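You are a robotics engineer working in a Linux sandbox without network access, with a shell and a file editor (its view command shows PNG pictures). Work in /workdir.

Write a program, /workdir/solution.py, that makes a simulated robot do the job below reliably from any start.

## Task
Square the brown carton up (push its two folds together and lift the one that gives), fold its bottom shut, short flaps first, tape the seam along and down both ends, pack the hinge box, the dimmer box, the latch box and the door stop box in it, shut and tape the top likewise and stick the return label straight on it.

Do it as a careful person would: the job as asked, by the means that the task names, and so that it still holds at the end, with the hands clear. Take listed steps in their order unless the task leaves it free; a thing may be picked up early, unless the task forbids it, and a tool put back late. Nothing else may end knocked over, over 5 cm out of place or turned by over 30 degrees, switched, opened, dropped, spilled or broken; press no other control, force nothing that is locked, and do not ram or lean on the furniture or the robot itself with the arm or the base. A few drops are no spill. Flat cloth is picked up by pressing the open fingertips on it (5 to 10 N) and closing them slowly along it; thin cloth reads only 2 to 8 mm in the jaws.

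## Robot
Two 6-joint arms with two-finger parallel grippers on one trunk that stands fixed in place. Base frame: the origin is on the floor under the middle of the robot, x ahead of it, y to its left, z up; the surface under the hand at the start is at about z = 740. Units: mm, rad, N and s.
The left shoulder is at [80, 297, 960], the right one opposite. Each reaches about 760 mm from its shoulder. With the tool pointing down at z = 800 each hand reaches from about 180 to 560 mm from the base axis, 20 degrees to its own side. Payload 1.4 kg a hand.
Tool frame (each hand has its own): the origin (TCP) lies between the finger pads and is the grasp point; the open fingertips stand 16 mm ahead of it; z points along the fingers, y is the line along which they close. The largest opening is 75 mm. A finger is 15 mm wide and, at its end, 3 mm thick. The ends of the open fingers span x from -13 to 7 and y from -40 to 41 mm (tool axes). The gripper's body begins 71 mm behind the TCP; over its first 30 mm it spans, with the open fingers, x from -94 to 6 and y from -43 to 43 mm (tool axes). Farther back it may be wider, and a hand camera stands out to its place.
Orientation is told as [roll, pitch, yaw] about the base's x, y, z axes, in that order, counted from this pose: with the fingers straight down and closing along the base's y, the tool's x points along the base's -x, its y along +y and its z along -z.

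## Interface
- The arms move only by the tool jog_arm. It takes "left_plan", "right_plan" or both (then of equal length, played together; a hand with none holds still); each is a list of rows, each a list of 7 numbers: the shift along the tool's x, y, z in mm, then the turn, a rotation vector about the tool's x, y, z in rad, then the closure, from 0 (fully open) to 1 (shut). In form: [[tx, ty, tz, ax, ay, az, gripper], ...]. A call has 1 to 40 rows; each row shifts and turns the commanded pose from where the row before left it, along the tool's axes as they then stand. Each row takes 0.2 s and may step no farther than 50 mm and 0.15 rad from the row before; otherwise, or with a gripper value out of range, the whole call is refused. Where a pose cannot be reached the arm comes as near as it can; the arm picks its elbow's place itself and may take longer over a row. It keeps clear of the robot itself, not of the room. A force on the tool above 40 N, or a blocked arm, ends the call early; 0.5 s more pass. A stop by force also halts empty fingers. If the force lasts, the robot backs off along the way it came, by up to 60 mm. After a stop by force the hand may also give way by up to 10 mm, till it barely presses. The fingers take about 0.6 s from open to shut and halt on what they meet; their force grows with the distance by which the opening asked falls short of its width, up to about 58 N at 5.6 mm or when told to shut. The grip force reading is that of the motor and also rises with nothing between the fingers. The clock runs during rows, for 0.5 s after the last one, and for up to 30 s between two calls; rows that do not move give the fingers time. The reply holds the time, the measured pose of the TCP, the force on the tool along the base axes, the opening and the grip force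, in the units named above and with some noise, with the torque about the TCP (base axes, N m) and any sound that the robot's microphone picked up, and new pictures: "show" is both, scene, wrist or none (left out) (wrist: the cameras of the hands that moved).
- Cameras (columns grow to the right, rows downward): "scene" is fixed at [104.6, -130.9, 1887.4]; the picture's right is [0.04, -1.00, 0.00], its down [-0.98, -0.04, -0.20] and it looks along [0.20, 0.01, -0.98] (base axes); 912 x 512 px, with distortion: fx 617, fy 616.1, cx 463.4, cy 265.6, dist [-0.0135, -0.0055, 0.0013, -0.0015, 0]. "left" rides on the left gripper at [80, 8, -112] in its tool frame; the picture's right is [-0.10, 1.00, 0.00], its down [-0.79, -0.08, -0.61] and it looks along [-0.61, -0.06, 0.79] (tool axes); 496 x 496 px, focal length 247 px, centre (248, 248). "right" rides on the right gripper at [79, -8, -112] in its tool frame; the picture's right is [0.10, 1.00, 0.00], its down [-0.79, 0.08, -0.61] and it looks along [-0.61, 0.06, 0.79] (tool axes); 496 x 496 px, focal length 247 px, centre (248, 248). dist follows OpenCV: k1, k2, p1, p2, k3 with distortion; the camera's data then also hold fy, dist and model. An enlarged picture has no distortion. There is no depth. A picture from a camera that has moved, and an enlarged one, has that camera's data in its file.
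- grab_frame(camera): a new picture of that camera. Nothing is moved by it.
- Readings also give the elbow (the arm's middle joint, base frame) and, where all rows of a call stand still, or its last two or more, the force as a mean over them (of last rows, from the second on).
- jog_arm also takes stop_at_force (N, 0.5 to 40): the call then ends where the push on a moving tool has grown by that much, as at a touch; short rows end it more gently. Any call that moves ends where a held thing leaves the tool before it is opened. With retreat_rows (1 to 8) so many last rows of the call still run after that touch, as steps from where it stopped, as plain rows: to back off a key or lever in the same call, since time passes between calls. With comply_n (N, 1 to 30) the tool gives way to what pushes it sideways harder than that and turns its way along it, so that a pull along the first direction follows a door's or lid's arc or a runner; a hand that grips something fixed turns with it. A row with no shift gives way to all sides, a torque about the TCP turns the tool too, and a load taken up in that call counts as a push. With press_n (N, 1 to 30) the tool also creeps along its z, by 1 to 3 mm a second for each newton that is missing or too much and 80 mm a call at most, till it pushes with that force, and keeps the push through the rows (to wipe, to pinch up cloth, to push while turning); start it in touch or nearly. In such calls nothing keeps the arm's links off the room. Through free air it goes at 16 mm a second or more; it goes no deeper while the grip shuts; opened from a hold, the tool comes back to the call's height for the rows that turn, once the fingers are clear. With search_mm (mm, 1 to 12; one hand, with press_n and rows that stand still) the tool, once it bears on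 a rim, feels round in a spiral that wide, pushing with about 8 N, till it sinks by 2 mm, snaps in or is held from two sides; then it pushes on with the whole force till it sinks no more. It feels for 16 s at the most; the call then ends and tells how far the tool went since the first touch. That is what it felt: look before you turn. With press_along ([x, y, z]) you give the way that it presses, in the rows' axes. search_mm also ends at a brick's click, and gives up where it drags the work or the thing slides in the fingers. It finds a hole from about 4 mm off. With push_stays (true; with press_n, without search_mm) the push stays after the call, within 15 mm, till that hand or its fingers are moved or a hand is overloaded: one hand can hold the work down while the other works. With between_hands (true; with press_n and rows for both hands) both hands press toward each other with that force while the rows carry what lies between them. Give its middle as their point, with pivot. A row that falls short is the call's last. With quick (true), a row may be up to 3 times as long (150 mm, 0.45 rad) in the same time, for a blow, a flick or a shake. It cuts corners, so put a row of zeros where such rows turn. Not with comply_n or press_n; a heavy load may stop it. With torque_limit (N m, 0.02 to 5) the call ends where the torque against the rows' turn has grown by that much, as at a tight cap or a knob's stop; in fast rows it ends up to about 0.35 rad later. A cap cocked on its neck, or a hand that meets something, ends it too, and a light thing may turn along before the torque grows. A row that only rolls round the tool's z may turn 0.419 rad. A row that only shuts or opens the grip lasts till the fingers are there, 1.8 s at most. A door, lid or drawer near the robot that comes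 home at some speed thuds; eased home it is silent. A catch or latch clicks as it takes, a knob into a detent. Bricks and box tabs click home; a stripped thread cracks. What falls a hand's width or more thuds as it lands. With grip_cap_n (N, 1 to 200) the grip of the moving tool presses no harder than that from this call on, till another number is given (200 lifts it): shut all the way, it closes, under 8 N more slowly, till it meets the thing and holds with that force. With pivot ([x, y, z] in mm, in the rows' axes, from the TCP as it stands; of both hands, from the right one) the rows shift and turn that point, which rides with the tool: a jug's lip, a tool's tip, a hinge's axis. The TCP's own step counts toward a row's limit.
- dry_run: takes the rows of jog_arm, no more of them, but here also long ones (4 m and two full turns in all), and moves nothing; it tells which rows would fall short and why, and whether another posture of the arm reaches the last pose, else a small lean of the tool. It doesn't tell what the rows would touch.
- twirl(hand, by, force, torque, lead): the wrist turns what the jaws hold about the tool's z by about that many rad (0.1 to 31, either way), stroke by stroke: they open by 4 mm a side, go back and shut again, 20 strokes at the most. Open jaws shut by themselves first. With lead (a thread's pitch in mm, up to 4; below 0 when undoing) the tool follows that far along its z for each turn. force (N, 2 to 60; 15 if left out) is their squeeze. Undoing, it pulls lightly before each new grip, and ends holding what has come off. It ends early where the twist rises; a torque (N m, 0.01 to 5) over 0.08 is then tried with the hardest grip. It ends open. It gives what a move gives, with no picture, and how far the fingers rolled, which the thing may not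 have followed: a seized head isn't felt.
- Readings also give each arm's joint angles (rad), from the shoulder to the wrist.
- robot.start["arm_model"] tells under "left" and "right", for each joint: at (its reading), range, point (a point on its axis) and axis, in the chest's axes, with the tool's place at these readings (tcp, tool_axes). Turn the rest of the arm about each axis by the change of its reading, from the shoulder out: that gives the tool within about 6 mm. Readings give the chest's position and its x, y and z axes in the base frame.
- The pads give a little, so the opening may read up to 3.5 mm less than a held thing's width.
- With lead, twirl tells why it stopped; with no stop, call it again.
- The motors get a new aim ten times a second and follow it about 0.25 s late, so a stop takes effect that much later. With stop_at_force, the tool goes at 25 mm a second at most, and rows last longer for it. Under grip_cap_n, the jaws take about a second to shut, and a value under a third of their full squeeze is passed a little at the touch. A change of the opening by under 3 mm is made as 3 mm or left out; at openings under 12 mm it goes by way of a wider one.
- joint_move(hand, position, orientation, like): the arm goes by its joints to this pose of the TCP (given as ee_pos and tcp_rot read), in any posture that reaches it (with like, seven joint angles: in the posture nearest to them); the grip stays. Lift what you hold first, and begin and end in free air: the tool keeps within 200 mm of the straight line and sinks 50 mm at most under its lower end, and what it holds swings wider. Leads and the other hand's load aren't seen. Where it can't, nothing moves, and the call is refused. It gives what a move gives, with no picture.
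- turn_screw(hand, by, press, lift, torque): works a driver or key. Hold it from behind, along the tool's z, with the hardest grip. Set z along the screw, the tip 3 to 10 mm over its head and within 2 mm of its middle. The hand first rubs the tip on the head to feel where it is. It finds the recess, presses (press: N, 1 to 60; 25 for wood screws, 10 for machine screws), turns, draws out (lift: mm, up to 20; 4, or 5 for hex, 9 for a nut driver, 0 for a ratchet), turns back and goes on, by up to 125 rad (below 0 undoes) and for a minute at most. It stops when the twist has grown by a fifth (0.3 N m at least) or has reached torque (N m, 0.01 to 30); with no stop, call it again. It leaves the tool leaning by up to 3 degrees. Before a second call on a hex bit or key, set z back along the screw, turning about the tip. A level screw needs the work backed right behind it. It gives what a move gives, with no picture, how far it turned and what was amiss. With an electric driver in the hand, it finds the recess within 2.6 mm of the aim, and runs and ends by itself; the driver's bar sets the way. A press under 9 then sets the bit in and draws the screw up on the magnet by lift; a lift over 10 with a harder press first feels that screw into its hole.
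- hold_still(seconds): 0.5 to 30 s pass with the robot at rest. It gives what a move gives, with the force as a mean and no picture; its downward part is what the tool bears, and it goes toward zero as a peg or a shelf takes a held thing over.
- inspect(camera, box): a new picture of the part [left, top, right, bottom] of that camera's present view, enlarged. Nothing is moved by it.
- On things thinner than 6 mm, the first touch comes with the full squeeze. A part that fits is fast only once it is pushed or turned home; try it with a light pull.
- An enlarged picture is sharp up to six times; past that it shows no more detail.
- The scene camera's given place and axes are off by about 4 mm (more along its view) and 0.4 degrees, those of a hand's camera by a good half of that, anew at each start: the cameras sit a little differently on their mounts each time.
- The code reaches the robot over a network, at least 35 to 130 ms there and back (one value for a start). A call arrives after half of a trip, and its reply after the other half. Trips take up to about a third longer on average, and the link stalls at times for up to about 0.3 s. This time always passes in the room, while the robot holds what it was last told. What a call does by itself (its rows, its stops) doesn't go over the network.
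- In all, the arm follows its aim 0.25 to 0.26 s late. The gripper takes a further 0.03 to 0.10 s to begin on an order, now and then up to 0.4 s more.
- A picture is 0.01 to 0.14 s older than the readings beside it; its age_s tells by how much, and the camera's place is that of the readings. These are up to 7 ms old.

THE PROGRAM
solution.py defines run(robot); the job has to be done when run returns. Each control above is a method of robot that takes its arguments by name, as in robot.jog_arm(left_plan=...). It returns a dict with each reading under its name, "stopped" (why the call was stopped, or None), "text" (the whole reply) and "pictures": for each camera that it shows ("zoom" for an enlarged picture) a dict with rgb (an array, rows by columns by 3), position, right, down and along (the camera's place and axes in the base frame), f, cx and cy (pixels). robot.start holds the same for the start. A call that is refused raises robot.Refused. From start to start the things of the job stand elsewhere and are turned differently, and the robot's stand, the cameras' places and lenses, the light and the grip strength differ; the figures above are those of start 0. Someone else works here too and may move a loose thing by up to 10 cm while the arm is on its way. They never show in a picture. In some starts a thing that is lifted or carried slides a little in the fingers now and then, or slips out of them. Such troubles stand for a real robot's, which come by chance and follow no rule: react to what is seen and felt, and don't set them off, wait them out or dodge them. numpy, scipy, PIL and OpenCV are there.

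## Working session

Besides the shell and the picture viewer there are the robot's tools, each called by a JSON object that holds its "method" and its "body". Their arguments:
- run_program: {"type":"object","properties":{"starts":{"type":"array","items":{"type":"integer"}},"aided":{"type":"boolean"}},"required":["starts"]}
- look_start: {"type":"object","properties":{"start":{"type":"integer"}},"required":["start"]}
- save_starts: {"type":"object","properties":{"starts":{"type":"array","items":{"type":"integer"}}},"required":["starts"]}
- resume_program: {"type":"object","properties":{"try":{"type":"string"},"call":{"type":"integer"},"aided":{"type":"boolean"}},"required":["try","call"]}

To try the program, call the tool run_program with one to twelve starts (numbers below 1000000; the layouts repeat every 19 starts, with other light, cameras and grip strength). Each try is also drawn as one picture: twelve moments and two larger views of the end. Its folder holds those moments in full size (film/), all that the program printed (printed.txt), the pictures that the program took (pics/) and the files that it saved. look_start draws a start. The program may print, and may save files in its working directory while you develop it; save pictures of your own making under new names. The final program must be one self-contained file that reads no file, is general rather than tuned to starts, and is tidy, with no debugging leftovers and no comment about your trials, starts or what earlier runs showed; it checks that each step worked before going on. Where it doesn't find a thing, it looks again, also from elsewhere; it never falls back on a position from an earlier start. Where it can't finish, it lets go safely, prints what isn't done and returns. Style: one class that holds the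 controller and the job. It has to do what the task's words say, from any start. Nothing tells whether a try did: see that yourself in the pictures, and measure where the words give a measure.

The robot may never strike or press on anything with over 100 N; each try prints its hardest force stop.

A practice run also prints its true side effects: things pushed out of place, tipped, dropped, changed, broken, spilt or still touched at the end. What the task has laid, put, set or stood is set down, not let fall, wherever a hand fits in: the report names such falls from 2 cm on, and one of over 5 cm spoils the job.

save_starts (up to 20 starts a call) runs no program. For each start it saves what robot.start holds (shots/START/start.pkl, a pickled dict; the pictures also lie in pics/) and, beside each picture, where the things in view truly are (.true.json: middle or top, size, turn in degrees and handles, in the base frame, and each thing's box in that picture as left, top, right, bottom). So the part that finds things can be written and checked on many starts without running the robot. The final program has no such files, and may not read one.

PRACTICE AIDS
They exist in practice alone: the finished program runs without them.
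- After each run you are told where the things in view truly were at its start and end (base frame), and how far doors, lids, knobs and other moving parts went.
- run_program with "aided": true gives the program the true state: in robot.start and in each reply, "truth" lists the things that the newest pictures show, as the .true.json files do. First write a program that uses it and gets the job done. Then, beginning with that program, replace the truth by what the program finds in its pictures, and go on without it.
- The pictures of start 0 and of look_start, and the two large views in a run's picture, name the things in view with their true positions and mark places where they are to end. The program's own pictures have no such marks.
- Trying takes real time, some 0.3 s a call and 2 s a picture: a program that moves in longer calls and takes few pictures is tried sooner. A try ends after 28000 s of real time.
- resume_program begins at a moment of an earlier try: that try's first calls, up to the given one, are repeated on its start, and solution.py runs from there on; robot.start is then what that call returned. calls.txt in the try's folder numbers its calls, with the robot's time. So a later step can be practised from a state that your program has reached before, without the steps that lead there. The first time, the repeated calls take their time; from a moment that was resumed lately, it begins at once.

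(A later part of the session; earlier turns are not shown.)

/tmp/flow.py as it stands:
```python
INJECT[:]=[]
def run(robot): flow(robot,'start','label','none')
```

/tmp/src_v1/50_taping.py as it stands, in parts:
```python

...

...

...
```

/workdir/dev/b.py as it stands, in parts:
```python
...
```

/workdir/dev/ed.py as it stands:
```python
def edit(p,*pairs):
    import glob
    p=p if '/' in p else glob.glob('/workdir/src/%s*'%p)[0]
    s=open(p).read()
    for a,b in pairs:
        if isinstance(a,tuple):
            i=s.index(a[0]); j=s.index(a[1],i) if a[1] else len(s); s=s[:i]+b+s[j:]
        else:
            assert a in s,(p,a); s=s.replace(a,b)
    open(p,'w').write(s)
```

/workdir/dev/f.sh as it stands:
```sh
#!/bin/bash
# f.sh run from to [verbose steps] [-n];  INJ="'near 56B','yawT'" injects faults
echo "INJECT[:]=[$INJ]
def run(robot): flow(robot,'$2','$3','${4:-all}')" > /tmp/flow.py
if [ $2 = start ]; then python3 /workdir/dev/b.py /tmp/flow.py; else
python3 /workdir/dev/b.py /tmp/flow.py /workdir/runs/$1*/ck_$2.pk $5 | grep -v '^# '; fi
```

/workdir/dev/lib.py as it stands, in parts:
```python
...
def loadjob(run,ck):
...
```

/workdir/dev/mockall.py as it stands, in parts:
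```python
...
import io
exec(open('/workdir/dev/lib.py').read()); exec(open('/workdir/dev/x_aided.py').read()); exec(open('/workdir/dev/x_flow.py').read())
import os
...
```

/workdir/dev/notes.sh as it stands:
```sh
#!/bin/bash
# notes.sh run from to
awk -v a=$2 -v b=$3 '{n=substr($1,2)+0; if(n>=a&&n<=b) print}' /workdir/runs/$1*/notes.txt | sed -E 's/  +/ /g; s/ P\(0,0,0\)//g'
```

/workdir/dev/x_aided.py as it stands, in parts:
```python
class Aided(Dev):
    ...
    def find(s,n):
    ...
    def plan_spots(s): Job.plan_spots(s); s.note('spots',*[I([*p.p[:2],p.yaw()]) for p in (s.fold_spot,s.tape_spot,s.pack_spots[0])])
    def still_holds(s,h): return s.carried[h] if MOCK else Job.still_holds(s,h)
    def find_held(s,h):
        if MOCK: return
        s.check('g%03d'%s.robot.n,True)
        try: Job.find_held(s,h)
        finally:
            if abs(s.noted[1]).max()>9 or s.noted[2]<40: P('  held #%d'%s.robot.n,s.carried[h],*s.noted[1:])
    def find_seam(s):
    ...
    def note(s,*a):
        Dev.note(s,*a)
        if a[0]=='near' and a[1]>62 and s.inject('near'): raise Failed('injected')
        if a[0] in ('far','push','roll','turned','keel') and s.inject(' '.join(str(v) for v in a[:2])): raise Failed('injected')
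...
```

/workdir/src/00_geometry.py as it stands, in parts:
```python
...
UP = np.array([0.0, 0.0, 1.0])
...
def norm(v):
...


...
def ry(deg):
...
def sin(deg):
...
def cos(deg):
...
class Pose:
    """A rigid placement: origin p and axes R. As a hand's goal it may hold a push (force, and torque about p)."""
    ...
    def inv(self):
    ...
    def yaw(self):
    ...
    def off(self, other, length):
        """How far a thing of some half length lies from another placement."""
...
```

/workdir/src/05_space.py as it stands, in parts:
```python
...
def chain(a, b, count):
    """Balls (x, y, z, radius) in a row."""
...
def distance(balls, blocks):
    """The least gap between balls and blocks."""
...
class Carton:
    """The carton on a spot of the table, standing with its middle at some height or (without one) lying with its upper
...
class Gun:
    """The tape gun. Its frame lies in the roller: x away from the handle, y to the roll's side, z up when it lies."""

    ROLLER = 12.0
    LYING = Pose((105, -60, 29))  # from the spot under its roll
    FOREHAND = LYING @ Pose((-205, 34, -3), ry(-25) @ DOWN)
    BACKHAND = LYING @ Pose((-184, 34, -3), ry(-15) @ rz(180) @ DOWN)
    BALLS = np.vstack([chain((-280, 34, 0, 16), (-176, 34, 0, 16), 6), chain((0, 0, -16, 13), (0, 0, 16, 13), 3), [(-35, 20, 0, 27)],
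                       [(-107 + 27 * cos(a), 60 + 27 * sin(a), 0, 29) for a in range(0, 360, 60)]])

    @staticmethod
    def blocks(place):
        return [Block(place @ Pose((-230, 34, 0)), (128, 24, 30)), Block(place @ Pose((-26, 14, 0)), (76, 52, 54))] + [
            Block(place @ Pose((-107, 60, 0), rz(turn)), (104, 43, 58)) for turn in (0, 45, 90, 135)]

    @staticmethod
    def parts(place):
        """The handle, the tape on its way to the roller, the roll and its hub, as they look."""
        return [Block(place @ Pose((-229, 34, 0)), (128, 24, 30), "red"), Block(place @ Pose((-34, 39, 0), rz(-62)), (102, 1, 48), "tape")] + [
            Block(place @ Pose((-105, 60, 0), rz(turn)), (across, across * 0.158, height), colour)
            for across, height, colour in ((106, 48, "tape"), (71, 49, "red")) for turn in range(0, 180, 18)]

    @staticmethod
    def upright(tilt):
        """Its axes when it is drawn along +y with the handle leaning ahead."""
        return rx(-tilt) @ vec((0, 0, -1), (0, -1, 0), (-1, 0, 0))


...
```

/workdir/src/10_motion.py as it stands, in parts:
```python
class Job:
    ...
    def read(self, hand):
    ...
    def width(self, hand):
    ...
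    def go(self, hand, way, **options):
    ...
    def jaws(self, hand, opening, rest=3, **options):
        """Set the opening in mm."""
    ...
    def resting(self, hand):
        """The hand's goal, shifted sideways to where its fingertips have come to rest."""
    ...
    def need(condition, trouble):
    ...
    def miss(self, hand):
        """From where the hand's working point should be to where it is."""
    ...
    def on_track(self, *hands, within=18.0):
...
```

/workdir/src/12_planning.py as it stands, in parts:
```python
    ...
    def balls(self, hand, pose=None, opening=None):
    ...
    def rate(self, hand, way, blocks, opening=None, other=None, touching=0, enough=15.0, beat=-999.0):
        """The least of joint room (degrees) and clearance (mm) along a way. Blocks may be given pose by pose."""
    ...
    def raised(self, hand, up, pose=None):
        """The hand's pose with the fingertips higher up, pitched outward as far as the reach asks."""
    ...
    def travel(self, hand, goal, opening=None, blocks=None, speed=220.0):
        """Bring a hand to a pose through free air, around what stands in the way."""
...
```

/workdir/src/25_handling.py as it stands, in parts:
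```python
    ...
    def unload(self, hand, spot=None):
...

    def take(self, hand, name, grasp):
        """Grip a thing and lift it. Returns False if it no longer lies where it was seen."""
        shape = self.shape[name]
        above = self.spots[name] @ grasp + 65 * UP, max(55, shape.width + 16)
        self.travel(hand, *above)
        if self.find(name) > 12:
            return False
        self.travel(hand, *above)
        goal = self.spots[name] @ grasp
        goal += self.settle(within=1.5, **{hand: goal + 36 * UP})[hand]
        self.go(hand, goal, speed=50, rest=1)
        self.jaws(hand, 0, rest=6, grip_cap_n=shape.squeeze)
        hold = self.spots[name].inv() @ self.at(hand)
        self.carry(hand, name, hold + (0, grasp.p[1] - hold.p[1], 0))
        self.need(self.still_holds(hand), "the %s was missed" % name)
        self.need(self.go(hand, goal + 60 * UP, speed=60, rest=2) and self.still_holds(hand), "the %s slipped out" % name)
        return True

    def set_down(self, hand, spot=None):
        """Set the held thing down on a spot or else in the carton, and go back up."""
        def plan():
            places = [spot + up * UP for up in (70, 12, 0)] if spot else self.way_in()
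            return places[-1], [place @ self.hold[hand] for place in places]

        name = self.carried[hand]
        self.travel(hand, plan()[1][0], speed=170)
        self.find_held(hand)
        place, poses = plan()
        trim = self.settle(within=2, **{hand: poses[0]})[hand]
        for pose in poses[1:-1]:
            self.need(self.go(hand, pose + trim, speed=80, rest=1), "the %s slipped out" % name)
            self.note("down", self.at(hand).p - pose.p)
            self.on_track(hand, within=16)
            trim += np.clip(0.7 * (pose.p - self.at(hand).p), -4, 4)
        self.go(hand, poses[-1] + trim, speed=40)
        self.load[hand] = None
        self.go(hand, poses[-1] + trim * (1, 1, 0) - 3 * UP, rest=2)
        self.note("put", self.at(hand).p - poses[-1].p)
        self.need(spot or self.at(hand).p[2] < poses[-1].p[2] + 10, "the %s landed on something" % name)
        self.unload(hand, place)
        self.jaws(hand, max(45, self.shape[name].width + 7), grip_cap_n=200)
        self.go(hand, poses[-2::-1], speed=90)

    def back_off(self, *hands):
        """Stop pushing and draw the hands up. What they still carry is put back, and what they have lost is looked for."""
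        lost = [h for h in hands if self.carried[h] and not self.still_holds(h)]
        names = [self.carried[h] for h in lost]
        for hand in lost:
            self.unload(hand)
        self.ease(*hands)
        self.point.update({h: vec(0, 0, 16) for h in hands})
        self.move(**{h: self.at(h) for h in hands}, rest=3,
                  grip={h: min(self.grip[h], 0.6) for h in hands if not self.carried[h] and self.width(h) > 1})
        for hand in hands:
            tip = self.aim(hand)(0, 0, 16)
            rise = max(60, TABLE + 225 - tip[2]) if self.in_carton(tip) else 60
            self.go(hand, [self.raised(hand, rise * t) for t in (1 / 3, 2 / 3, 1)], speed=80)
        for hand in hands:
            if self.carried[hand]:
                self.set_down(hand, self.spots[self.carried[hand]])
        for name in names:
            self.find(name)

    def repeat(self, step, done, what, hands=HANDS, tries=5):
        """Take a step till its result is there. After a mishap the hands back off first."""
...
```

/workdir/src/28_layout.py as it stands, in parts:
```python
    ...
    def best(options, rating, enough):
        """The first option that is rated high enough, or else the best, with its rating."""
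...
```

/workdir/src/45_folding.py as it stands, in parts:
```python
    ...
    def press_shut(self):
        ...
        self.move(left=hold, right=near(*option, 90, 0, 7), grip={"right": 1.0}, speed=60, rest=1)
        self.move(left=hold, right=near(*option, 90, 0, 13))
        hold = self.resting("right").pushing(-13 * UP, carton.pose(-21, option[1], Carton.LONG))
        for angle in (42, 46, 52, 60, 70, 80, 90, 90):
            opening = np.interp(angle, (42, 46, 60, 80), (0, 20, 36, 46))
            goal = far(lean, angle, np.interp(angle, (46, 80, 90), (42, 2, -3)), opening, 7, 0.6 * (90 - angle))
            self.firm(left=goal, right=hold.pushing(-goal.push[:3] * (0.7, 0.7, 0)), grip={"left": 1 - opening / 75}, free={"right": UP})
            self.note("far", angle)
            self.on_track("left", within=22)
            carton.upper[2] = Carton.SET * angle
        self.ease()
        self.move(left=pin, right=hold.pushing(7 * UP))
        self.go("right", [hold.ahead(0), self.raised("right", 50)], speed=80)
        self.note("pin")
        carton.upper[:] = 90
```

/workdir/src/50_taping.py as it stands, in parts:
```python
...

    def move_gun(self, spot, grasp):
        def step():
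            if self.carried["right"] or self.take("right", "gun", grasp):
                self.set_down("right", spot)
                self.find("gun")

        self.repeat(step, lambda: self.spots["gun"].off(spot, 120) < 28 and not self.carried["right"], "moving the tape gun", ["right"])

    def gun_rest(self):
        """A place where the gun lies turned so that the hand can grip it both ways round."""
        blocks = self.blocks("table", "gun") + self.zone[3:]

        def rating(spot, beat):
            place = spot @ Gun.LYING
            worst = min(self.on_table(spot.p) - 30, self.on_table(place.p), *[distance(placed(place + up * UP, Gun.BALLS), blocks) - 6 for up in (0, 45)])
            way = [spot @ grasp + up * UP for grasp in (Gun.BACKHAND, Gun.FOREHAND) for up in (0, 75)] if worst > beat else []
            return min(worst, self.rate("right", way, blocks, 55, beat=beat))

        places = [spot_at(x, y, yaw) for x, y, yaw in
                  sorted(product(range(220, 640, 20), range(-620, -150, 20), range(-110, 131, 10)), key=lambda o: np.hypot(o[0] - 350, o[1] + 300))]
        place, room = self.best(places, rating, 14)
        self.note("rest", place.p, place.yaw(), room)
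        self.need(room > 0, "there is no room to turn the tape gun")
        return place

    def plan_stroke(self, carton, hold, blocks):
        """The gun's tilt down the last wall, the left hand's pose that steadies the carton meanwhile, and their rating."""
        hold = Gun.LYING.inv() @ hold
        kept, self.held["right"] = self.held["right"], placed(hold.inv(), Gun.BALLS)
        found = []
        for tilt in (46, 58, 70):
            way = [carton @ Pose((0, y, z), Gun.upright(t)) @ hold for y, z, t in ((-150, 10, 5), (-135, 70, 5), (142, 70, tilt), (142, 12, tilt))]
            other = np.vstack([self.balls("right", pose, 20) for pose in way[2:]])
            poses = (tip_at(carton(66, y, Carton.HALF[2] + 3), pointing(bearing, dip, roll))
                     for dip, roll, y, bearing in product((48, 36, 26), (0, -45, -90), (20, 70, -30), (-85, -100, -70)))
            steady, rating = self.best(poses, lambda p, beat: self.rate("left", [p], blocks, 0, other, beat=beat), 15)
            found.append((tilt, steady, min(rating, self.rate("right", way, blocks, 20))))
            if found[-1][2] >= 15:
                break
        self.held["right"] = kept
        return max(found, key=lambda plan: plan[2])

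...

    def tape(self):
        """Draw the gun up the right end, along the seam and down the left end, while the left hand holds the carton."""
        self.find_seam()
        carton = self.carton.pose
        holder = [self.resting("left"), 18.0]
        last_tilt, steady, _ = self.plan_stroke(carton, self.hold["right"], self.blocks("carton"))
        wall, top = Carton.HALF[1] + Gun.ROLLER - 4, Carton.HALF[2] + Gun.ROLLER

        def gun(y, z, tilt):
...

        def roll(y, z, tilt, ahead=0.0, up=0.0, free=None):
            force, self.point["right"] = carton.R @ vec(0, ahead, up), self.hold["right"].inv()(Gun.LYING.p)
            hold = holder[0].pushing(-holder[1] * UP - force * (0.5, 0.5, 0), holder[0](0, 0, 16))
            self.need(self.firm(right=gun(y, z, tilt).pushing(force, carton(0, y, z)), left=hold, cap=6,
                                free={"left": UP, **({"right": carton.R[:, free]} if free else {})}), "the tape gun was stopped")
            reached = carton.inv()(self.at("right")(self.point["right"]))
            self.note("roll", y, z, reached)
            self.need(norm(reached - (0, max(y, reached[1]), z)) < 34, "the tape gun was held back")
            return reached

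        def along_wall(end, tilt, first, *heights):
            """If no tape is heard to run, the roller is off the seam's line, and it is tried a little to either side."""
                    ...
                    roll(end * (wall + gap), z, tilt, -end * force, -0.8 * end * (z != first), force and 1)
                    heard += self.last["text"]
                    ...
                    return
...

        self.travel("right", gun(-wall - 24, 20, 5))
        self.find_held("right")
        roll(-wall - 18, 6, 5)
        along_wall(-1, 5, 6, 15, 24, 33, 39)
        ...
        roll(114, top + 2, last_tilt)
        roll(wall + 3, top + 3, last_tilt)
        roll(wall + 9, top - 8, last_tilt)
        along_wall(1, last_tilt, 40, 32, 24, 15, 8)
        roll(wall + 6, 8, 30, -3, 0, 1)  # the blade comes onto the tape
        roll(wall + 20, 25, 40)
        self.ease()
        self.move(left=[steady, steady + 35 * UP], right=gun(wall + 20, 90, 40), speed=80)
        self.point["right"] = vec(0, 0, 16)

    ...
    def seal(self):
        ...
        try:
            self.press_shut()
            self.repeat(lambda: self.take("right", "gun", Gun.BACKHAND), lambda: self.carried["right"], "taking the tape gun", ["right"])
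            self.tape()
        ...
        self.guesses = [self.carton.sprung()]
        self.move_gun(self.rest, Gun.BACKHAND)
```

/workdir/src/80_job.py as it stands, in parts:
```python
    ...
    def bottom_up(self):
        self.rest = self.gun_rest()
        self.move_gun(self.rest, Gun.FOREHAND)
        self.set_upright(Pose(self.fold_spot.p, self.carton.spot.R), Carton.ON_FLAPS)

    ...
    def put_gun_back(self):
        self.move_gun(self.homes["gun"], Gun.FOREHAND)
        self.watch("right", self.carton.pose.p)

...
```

```bash
cd /workdir && python3 -c "
import pickle,numpy as np
T=pickle.load(open('runs/088_start31/t003.pk','rb'))
for t in T:
  if 'gun' in t['name']:
    a=np.radians(t['yaw']); d=np.array(t['handles'][0])-t['centre']; print(d[0]*np.cos(a)+d[1]*np.sin(a), -d[0]*np.sin(a)+d[1]*np.cos(a))
"; dev/notes.sh 088_start34 229 300 | cut -c1-170 | head -40; cat dev/x_flow.py | cut -c1-200
```

```text
-93.70644484170424 -17.63808932760691
#229 carton 0 [479.5 -15.9 59.1 89.9] 79.7 |l e(-3,7,-2) P(0,0,-18) w46 |r e(-2,1,-3) w22
#229 carton #229 (480,-16,59) sq89 sc79 err(-9,7,-1,2) (90,90,90,90) (0,0,-1,0)
#229 seam -2 1.0 32.1 |l e(-3,7,-2) P(0,0,-18) w46 |r e(-2,1,-3) w22
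#237 search gun 0 [ 437.5 -276.6 38.8] -37.5 |l e(1,2,-2) w46 |r e(0,0,-3) w0
#240 search gun 160 [ 518.8 -308.9 86.9] 61.8 |l e(1,2,-2) w46 |r e(0,0,-3) w0
#247 carton 0 [492.5 -21.3 60.5 89.9] 69.8 |l e(1,2,-2) w75 |r e(0,0,0) w75
#247 carton 0 [492.3 -21.8 60.4 89.9] 66.3 |l e(1,2,-2) w75 |r e(0,0,0) w75
#247 carton #247 (493,-21,60) sq89 sc66 err(-7,6,0,2) (89,89,53,53) (0,0,-1,2)
#255 near 50 -18.7 11.3 |l e(-3,-7,1) P(-3,-4,-4) w3 |r e(10,11,-7) P(3,5,-4) w47
#256 near 61 -8.5 10.8 |l e(-3,-6,1) P(-1,-3,-4) w3 |r e(7,5,-2) P(1,2,-4) w44
#257 near 72 -5.9 0.8 |l e(-3,-6,1) P(0,-1,-5) w3 |r e(0,-3,-5) P(-1,-1,-4) w41
#258 near 83 -2.8 -3.9 |l e(0,-2,1) P(2,0,-5) w3 |r e(-1,-5,-3) P(-2,-2,-4) w41
#259 near 90 -1.0 -5.4 |l e(0,-1,1) P(3,1,-5) w3 |r e(-2,-5,-1) P(-2,-3,-4) w38
#262 far 42 |l e(0,-3,0) P(-2,-3,-6) w3 |r e(-1,2,-2) P(1,2,-13) w0
#263 far 46 |l e(-9,-7,-20) P(-2,-2,-6) w20 |r e(0,1,-2) P(1,2,-13) w0
#263 TROUBLE the left hand was held back |l e(-9,-7,-20) P(-2,-2,-6) w20 |r e(0,1,-2) P(1,2,-13) w0 Bbf=69 fbf=90 lbf=90 lw=87 rbf=90 (445,-84,876) -34.0
#272 carton 0 [490.7 -15.3 57.2 89.8] 66.4 |l e(1,1,1) w75 |r e(1,1,-1) w74
#272 carton #272 (491,-15,57) sq89 sc66 err(-10,4,0,2) (89,89,53,53) (0,0,2,0)
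#275 TROUBLE a flap was missed |l e(-1,1,0) w0 |r e(1,0,-1) w74 Bbf=53 Btf=2 fbf=53 lbf=88 lw=87 rbf=88 (450,-80,876) -33.0
#284 carton 0 [490.4 -14.2 57.2 89.7] 66.1 |l e(2,1,1) w75 |r e(-2,1,0) w74
#284 carton #284 (490,-14,57) sq89 sc66 err(-9,4,0,2) (89,89,53,53) (0,0,2,0)
#287 TROUBLE a flap was missed |l e(0,0,2) w0 |r e(-2,1,0) w74 Bbf=53 Btf=2 fbf=53 lbf=88 lw=87 rbf=88 (450,-80,876) -33.0
#296 carton 0 [490.8 -15.3 57.1 89.7] 66.5 |l e(2,1,0) w75 |r e(1,-1,1) w74
#296 carton #296 (491,-15,57) sq89 sc66 err(-10,4,0,2) (89,89,53,53) (0,0,2,0)
KEYS='start cal sq stand taped0 up packed taped1 home label'.split()
def flow(robot,a,b,verbose='all'):
    s=Aided(robot); S=dict(zip(KEYS[1:],[f for _,f in s.stages()]))
    s.shape={n:next(x for x in SHAPES[n] if (x.looks[0].size==s.shape[n].looks[0].size).all()) for n in s.shape}
    try:
        for k in KEYS[KEYS.index(a)+1:KEYS.index(b)+1]:
            s.verbose=verbose=='all' or k in verbose.split(); S[k](); s.check(k,True); s.note('STAGE '+k)
        print('DONE',b,'#%d'%s.robot.n)
    except Exception as e:
        if MOCK: raise
        print('FAILED in',k,'#%d'%s.robot.n,repr(e),[(f.name,f.lineno) for f in traceback.extract_tb(e.__traceback__)][2:7])
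    return s
```

```bash
cd /workdir && cp -r src /tmp/src_088 && cat > /tmp/e.py <<'EOF'
exec(open('/workdir/dev/ed.py').read())
edit('05', ('''    BALLS = np.vstack([chain((-280''', '''    GRASPS = [FOREHAND, BACKHAND, FOREHAND @ Pose(R=ry(-18)), BACKHAND @ Pose(R=ry(-20)), BACKHAND @ Pose((-25, 0, 7), ry(-40))]
    BALLS = np.vstack([chain((-280'''))
edit('45', ('''            self.on_track("left", within=22)
            carton.upper[2] = Carton.SET * angle
''', '''            self.on_track("left", within=22 + max(0, carton.upper[2] + 12 - angle))  # a flap that was folded before runs ahead
            carton.upper[2] = max(carton.upper[2], Carton.SET * angle)
'''))
edit('25', (('    def still_holds', '    def take('), '''    def gripping(self, hand):
        return self.width(hand) > 6 and self.last[hand + "_grasp_force"] > 4

    def still_holds(self, hand):
        return self.gripping(hand) and abs(self.width(hand) - self.shape[self.carried[hand]].width) < 6.5

'''),
('''        self.unload(hand, place)
        self.jaws(hand, max(45, self.shape[name].width + 7), grip_cap_n=200)
        self.go(hand, poses[-2::-1], speed=90)
''', '''        self.release(hand, place)
        self.go(hand, poses[-2::-1], speed=90)

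    def release(self, hand, spot=None):
        opening = max(45, self.shape[self.carried[hand]].width + 7)
        self.unload(hand, spot)
        self.jaws(hand, opening, grip_cap_n=200)

    def put_back(self, hand):
        """Lower the held thing onto the spot that it came from. It may hang askew, so the hand feels when it bears."""
        pose = self.spots[self.carried[hand]] @ self.hold[hand]
        self.travel(hand, self.raised(hand, 104, pose), speed=170)
        for up in range(92, -5, -12):
            if not self.go(hand, pose + up * UP, speed=60) or self.miss(hand)[2] > 12:
                break
        self.release(hand)
        self.go(hand, self.raised(hand, 70), speed=90)
'''),
('''        lost = [h for h in hands if self.carried[h] and not self.still_holds(h)]
        names = [self.carried[h] for h in lost]
        for hand in lost:
            self.unload(hand)
''', '''        names = [self.carried[h] for h in hands if self.carried[h]]
        for hand in hands:
            if self.carried[hand] and not self.gripping(hand):
                self.unload(hand)
'''),
('''                self.set_down(hand, self.spots[self.carried[hand]])
''', '''                self.put_back(hand)
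'''))
edit('50', (('    def move_gun', '    def gun_rest'), '''    def gun_room(self, grasp, *spots):
        """How much room the right hand has to grip the gun on these spots."""
        blocks = [self.blocks("gun") + Gun.blocks(spot @ Gun.LYING)[1:] for spot in spots for _ in range(2)]
        return self.rate("right", [spot @ grasp + up * UP for spot in spots for up in (0, 65)], blocks, 55, self.balls("left"), 30)

    def move_gun(self, spot):
        def step():
            if not self.carried["right"]:
                grasp, room = self.best(Gun.GRASPS, lambda grasp, _: self.gun_room(grasp, self.spots["gun"], spot), 0)
                self.note("grasp", Gun.GRASPS.index(grasp), room)
                self.need(room > -10, "the tape gun is out of reach")
                if not self.take("right", "gun", grasp):
                    return
            self.set_down("right", spot)
            self.find("gun")

        self.repeat(step, lambda: self.spots["gun"].off(spot, 120) < 28 and not self.carried["right"], "moving the tape gun", ["right"])

'''),
(('    def tape(self)', '        def roll(y'), '''    def gun_on(self, carton, y, z, tilt):
        """The right hand's pose that holds the gun upright with its roller on the seam's plane."""
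        return carton @ Pose((0, y, z), Gun.upright(tilt)) @ Gun.LYING.inv() @ self.hold["right"]

    def fetch_gun(self):
        """Lift the gun clear of the things round it and bring it, upright, to the carton's right end."""
        if self.gun_room(Gun.BACKHAND, self.spots["gun"]) < -3:
            self.move_gun(self.rest)
        if self.take("right", "gun", Gun.BACKHAND):
            self.find_seam()
            self.need(self.go("right", self.raised("right", 90)), "the gun slipped out")
            self.travel("right", self.gun_on(self.carton.pose, -156, 20, 5))
            self.find_held("right")

    def tape(self):
        """Draw the gun up the right end, along the seam and down the left end, while the left hand holds the carton."""
        carton = self.carton.pose
        holder = [self.resting("left"), 18.0]
        last_tilt, steady, _ = self.plan_stroke(carton, self.hold["right"], self.blocks("carton"))
        wall, top = Carton.HALF[1] + Gun.ROLLER - 4, Carton.HALF[2] + Gun.ROLLER

'''),
('right=gun(y, z, tilt).pushing', 'right=self.gun_on(carton, y, z, tilt).pushing'),
('''        self.travel("right", gun(-wall - 24, 20, 5))
        self.find_held("right")
''', ''),
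('''        roll(wall + 3, top + 3, last_tilt)
        roll(wall + 9, top - 8, last_tilt)
        along_wall(1, last_tilt, 40, 32, 24, 15, 8)
''', '''        roll(wall + 5, top + 3, last_tilt)
        for gap in (12, 18, 24, 30):  # till roller and blade come clear of the edge
            roll(wall + gap, top - 8, last_tilt)
            if roll(wall + gap, 37, last_tilt)[2] < 41:
                break
        along_wall(1, last_tilt, 38, 31, 23, 15, 8)
'''),
('right=gun(wall + 20, 90, 40)', 'right=self.gun_on(carton, wall + 20, 90, 40)'),
('for tilt in (46, 58, 70):', 'for tilt in (52, 46, 60, 70):'),
('''self.repeat(lambda: self.take("right", "gun", Gun.BACKHAND), lambda: self.carried["right"], "taking the tape gun", ["right"])''',
 '''self.repeat(self.fetch_gun, lambda: self.carried["right"], "fetching the tape gun", ["right"])'''),
('self.move_gun(self.rest, Gun.BACKHAND)', 'self.move_gun(self.rest)'))
edit('80', ('self.move_gun(self.rest, Gun.FOREHAND)', 'self.move_gun(self.rest)'), ('self.move_gun(self.homes["gun"], Gun.FOREHAND)', 'self.move_gun(self.homes["gun"])'))
import re
p='/workdir/dev/x_aided.py'; s=open(p).read()
s=s.replace("if abs(s.noted[1]).max()>9","if s.noted[0]=='held' and (abs(s.noted[1]).max()>9").replace("s.noted[2]<40: P","s.noted[2]<40): P")
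s=s.replace("        if a[0]=='near' and","        if a[0]=='grasp' and (a[1] or a[2]<0): print('!! grasp',a[1],round(a[2]))\n        if a[0]=='near' and")
open(p,'w').write(s)
EOF
python3 /tmp/e.py; grep -n "class Pose" -A8 src/00_geometry.py; cat dev/m2.sh; cat dev/mockall.py | head -40 | cut -c1-200
```

```text
93:class Pose:
94-    """A rigid placement: origin p and axes R. As a hand's goal it may hold a push (force, and torque about p)."""
95-
96-    def __init__(self, p=(0, 0, 0), R=np.eye(3), push=np.zeros(6)):
97-        self.p, self.R, self.push = vec(p), vec(R), push
98-
99-    def __call__(self, *points):
100-        return vec(*points) @ self.R.T + self.p
101-
#!/bin/bash
# mock on two cores
cd /workdir; L=(${@:-0 1 2 3 4 5 6 7 8 9 10 11 12 13 14 15 16 17})
printf '%s\n' ${L[@]} | OMP_NUM_THREADS=1 OPENBLAS_NUM_THREADS=1 xargs -P2 -I{} sh -c 'python3 dev/mockall.py {} > /tmp/mock_{}.txt 2>&1'
for l in ${L[@]}; do cat /tmp/mock_$l.txt; done | sed -E "s/ +/ /g; s/ 740\. ?//g; s/\.[0-9]?//g; s/ box//g; s/'//g; s/shift //g" | cut -c1-330
"""kinematic dry run from the truth or a found-checkpoint: mockall.py layouts..."""
import io
exec(open('/workdir/dev/lib.py').read()); exec(open('/workdir/dev/x_aided.py').read()); exec(open('/workdir/dev/x_flow.py').read())
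import os
LOG={}
MOCK=True; STATE=''
class Mock:
    Refused=ValueError
    def __init__(s,st): s.st=st; s.state=dict(st,stopped=None,text='heard: rip',truth=None); s.start=dict(s.state); s.pose={h:Pose(st[h+'_ee_pos'],Rotation.from_euler('xyz',st[h+'_tcp_rot']).as_matrix
    def jog_arm(s,**k):
        for h in HANDS:
            for r in k.get(h+'_plan',[]): s.pose[h]=s.pose[h]@Pose(r[:3],rot(r[3:6])); s.state[h+'_grip_width']=max(3,75*(1-r[6]))
            s.state[h+'_ee_pos']=list(s.pose[h].p); s.state[h+'_tcp_rot']=list(Rotation.from_matrix(s.pose[h].R@DOWN).as_euler('xyz'))
        s.state['time']+=.5+.2*max(len(k.get(h+'_plan',[])) for h in HANDS); return dict(s.state)
class M(Aided):
    def views_of(s,*a): return []
    def snap(s,*a,**k): pass
    def survey(s): s.move(**{h:Pose((250,k*500,990),rz(-20*k)@ry(-10)@DOWN) for h,k in SIDE.items()},joints=True)
    def check(s,*a): pass
    def find_all(s,views):
        for n,p in SP.items(): s.put(n,p,SHAPES[n][0])
        s.learn_grey=lambda v:0; Job.find_all(s,[]); s.table=CK['table']; s.offset=CK['offset']; s.goal={h:s.at(h) for h in HANDS}
Aided=M
def fit(views,model,seeds,*a): return vec(seeds[0]),1
for L in sys.argv[1:]:
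    fs=[f for f in sorted(glob.glob('/workdir/runs/*/ck_found.pk')) if int(f.split('start')[-1].split('/')[0])%19==int(L)]
    if not fs and L=='8': fs=['/workdir/runs/062_start8/ck_cal.pk']
    if not fs: continue
    CK=dec(pickle.load(open(fs[-1],'rb'))); SP=CK['spots']; d='/tmp/mock/%s'%L; os.makedirs(d,exist_ok=True); os.chdir(d); open('notes.txt','w')
    INJECT[:]=eval('['+os.environ.get('INJ','')+']')
    m=Mock(pickle.load(open('/workdir/shots/%s/start.pkl'%L,'rb'))); o=io.StringIO(); t=time.time()
    try:
        with contextlib.redirect_stdout(o): flow(m,'start','label','')
    except Exception: o.write('!! '+''.join(traceback.format_exc().splitlines(True)[-5:]).replace('\n',' |')+'\n')
    open('out.txt','w').write(o.getvalue())
    print('==',L,'%.0f s, cpu %.0f'%(m.state['time'],time.time()-t),[l.split('|')[0].split(' ',1)[1].strip() for l in open('notes.txt') if l.split()[1] in('spots','shift','rest','label')])
    print(''.join(dict.fromkeys(l for l in o.getvalue().splitlines(True) if '!!' in l or 'While' in l)),end='',flush=True)
```

```bash
cd /workdir && dev/m2.sh | grep -E '!!|rror|While' ; grep -h " grasp " /tmp/mock/*/notes.txt | awk '{print $3, int($4)}' | sort | uniq -c
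```

```text
!! grasp 0 -7
!! grasp 0 0
 !! room right -2 call 253
      2 0 -6
      2 0 0
      2 0 10
      2 0 12
     26 0 13
      2 0 8
```

{"method": "look_start", "body": {"start": 18}}

```text
time: 0.0
left_ee_pos: [316.4, 348.1, 959.6]
left_tcp_rot: [0.012, -0.002, 0.003]
left_force: [0.6, -0.4, -0.5]
left_ft_torque: [0.01, 0.02, 0.01]
left_grip_width: 74.9
left_grasp_force: 0.1
left_joint angles: [-0.152, 0.122, 0.0, 1.775, 1.241, 1.583, -0.148]
left_elbow: [112.1, 307.9, 1222.2]
right_ee_pos: [306.6, -299.8, 959.7]
right_tcp_rot: [0.004, 0.0, 0.0]
right_force: [-1.0, 0.1, 0.4]
right_ft_torque: [0.0, 0.0, -0.01]
right_grip_width: 74.9
right_grasp_force: 0.2
right_joint angles: [-0.002, 0.075, 0.0, 1.829, 1.239, 1.567, -0.002]
right_elbow: [100.2, -300.0, 1223.1]
chest position: [0.1, 0.0, 960.0]
chest axes: [[1.0, 0.0, 0.0], [0.0, 1.0, 0.0], [0.0, 0.0, 1.0]]
pictures: runs/089_start18/pics/000_scene.png, runs/089_start18/pics/000_right.png, runs/089_start18/pics/000_left.png
```

View /workdir/runs/089_start18/pics/000_scene.png

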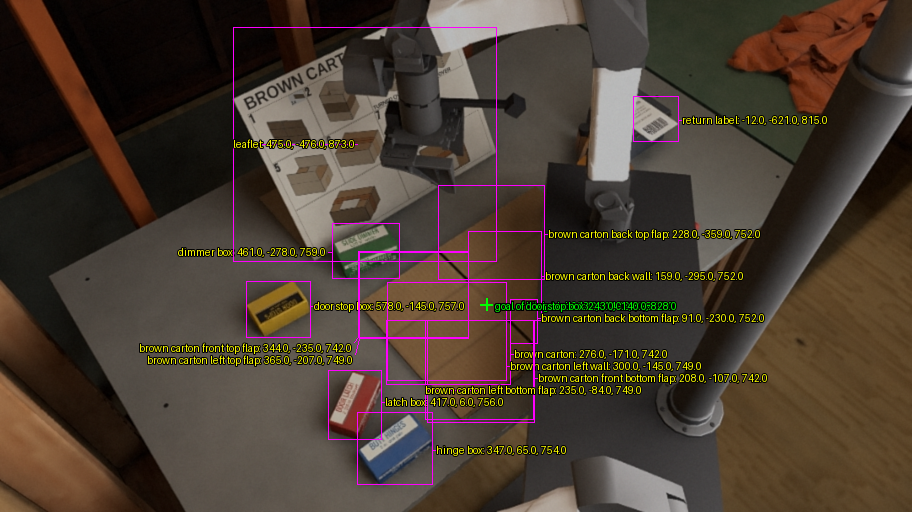

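```bash
cd /workdir && grep -l "grasp 0" /tmp/mock_*.txt; cat src/28_layout.py; python3 - <<'EOF'
import json,glob,pickle
T={}
for f in glob.glob('/workdir/runs/088_start37/t0*.pk'):
    for t in pickle.load(open(f,'rb')) or []: T[t['name']]=t
for n,t in T.items():
    if 'size' in t: print(n,t['centre'],t.get('yaw'))
EOF
```

```text
/tmp/mock_0.txt
/tmp/mock_8.txt

    # ---- where the work is done

    def on_table(self, point):
        return cv2.pointPolygonTest(self.table, (float(point[0]), float(point[1])), True)

    @staticmethod
    def best(options, rating, enough):
        """The first option that is rated high enough, or else the best, with its rating."""
        found, top = None, -999.0
        for option in options:
            this = rating(option, top)
            if this > top:
                found, top = option, this
            if top >= enough:
                break
        return found, top

    @staticmethod
    def spots_round(x, y, yaw, xs, ys, yaws=(0,)):
        return [spot_at(x + dx, y + dy, yaw + turn) for dx, dy, turn in sorted(product(xs, ys, yaws), key=lambda d: norm(vec(d) * (1, 1, 3)))]

    def standing_room(self, spot, blocks):
        """How well the standing carton keeps clear of blocks, and stays on the table."""
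        foot = Block(spot + 20 * UP, np.r_[2 * Carton.HALF[:2], 16])
        return min(distance(foot.balls(), blocks), 45 + min(self.on_table(corner) for corner in foot.corners()))

    def plan_spots(self):
        """Spots for folding the flaps, for taping and for packing, as the arms need them and the room allows, and the zone
        that the carton passes through."""
        fixed = self.blocks("table", "trunk", "carton", "gun", *BOXES)

        def standing(spot, _=None):
            return self.standing_room(spot, fixed)

        def taping(spot, beat):
            rating = self.standing_room(spot, fixed + self.things["gun"])
            for height in (Carton.ON_FLAPS, Carton.ON_BOTTOM):
                if rating > beat:
                    rating = min(rating, self.plan_stroke(spot + height * UP, Gun.BACKHAND, self.blocks("table", "carton", "gun", *BOXES))[-1])
            return rating

        def lying(spot):
            return Block(spot @ Pose((77, 0, 20)), (188, 247, 40))

        def packing(spot, _):
            return min(standing(spot), distance(vec([(*spot(0, 0, 20), 150)]), fixed), distance(lying(spot).balls(), fixed) + 15)

        self.tape_spot = self.best(self.spots_round(455, -20, 57, range(-45, 61, 15), range(-40, 121, 20), (-6, 0, 6, 12)), taping, 14)[0]
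        self.fold_spot = self.best(self.spots_round(425, 5, 22, range(-40, 81, 10), (0, 15)), standing, 22)[0]
        pack = self.best(self.spots_round(405, 85, 18, range(-40, 81, 10), (0, 15)), packing, 22)[0]
        self.pack_spots = pack, pack @ Pose(R=rz(-98))
        begin, end = self.opening_spots()
        self.zone = [lying(pack), Block(begin @ Pose((0, -85, 20)), (250, 400, 40)), Block(end + 20 * UP, (250, 230, 40))] + [
            Block(spot + 95 * UP, np.r_[2 * Carton.HALF[:2], 190]) for t in np.linspace(0, 1, 5)
            for spot in (self.tape_spot.toward(self.fold_spot, t), pack.toward(self.pack_spots[1], t))]
brown carton [276.0, -171.0, 742.0] -133.0
hinge box [347.0, 65.0, 754.0] -134.0Traceback (most recent call last):
  File "<stdin>", line 6, in <module>
KeyError: 'centre'
```

```bash
cd /workdir && cat > /tmp/q.py <<'EOF'
exec(open('dev/lib.py').read())
for L in (0,8):
    f=[f for f in sorted(glob.glob('/workdir/runs/*/ck_stand.pk')) if int(f.split('start')[-1].split('/')[0])%19==L][-1]
    s=loadjob(f.split('/')[-2],'stand'); h=s.homes['gun']; print(L,h.p,h.yaw())
    for g in Gun.GRASPS[:3]:
      for up in (0,65):
        p=h@g+up*UP; b=s.balls('right',p,55); b=b[norm(b[:,:3]-p(0,0,16))>30]
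        print('  ',up,round(s.room('right',p)),[round(distance(b,[k])) for k in s.blocks('gun','carton')[:6]])
EOF
python3 /tmp/q.py
```

```text
0 [ 405.9 -347.8  740. ] 3.38010855421175
   0 25 [15, 12, 259, 300, 62, 37]
   65 30 [80, -7, 226, 325, 80, 58]
   0 -35 [14, 51, 264, 310, 64, 42]
   65 -35 [79, 51, 223, 328, 78, 52]
   0 9 [15, 35, 263, 328, 68, 46]
   65 14 [80, -13, 198, 343, 81, 59]
8 [ 413.3 -257.5  740. ] 2.7504073273333023
   0 22 [15, 15, 242, 273, 49, 56]
   65 28 [80, 0, 222, 301, 84, 95]
   0 -62 [14, 58, 243, 278, 77, 84]
   65 -62 [79, 58, 220, 300, 73, 84]
   0 5 [15, 33, 243, 302, 71, 85]
   65 10 [80, -11, 216, 316, 86, 100]
```

```bash
cd /workdir && sed -i 's/self.need(room > -10, "the tape gun is out of reach")/self.need(room > -20, "the tape gun is out of reach")/' src/50_taping.py && dev/f.sh 0 start label none
```

```text
(no output)
```

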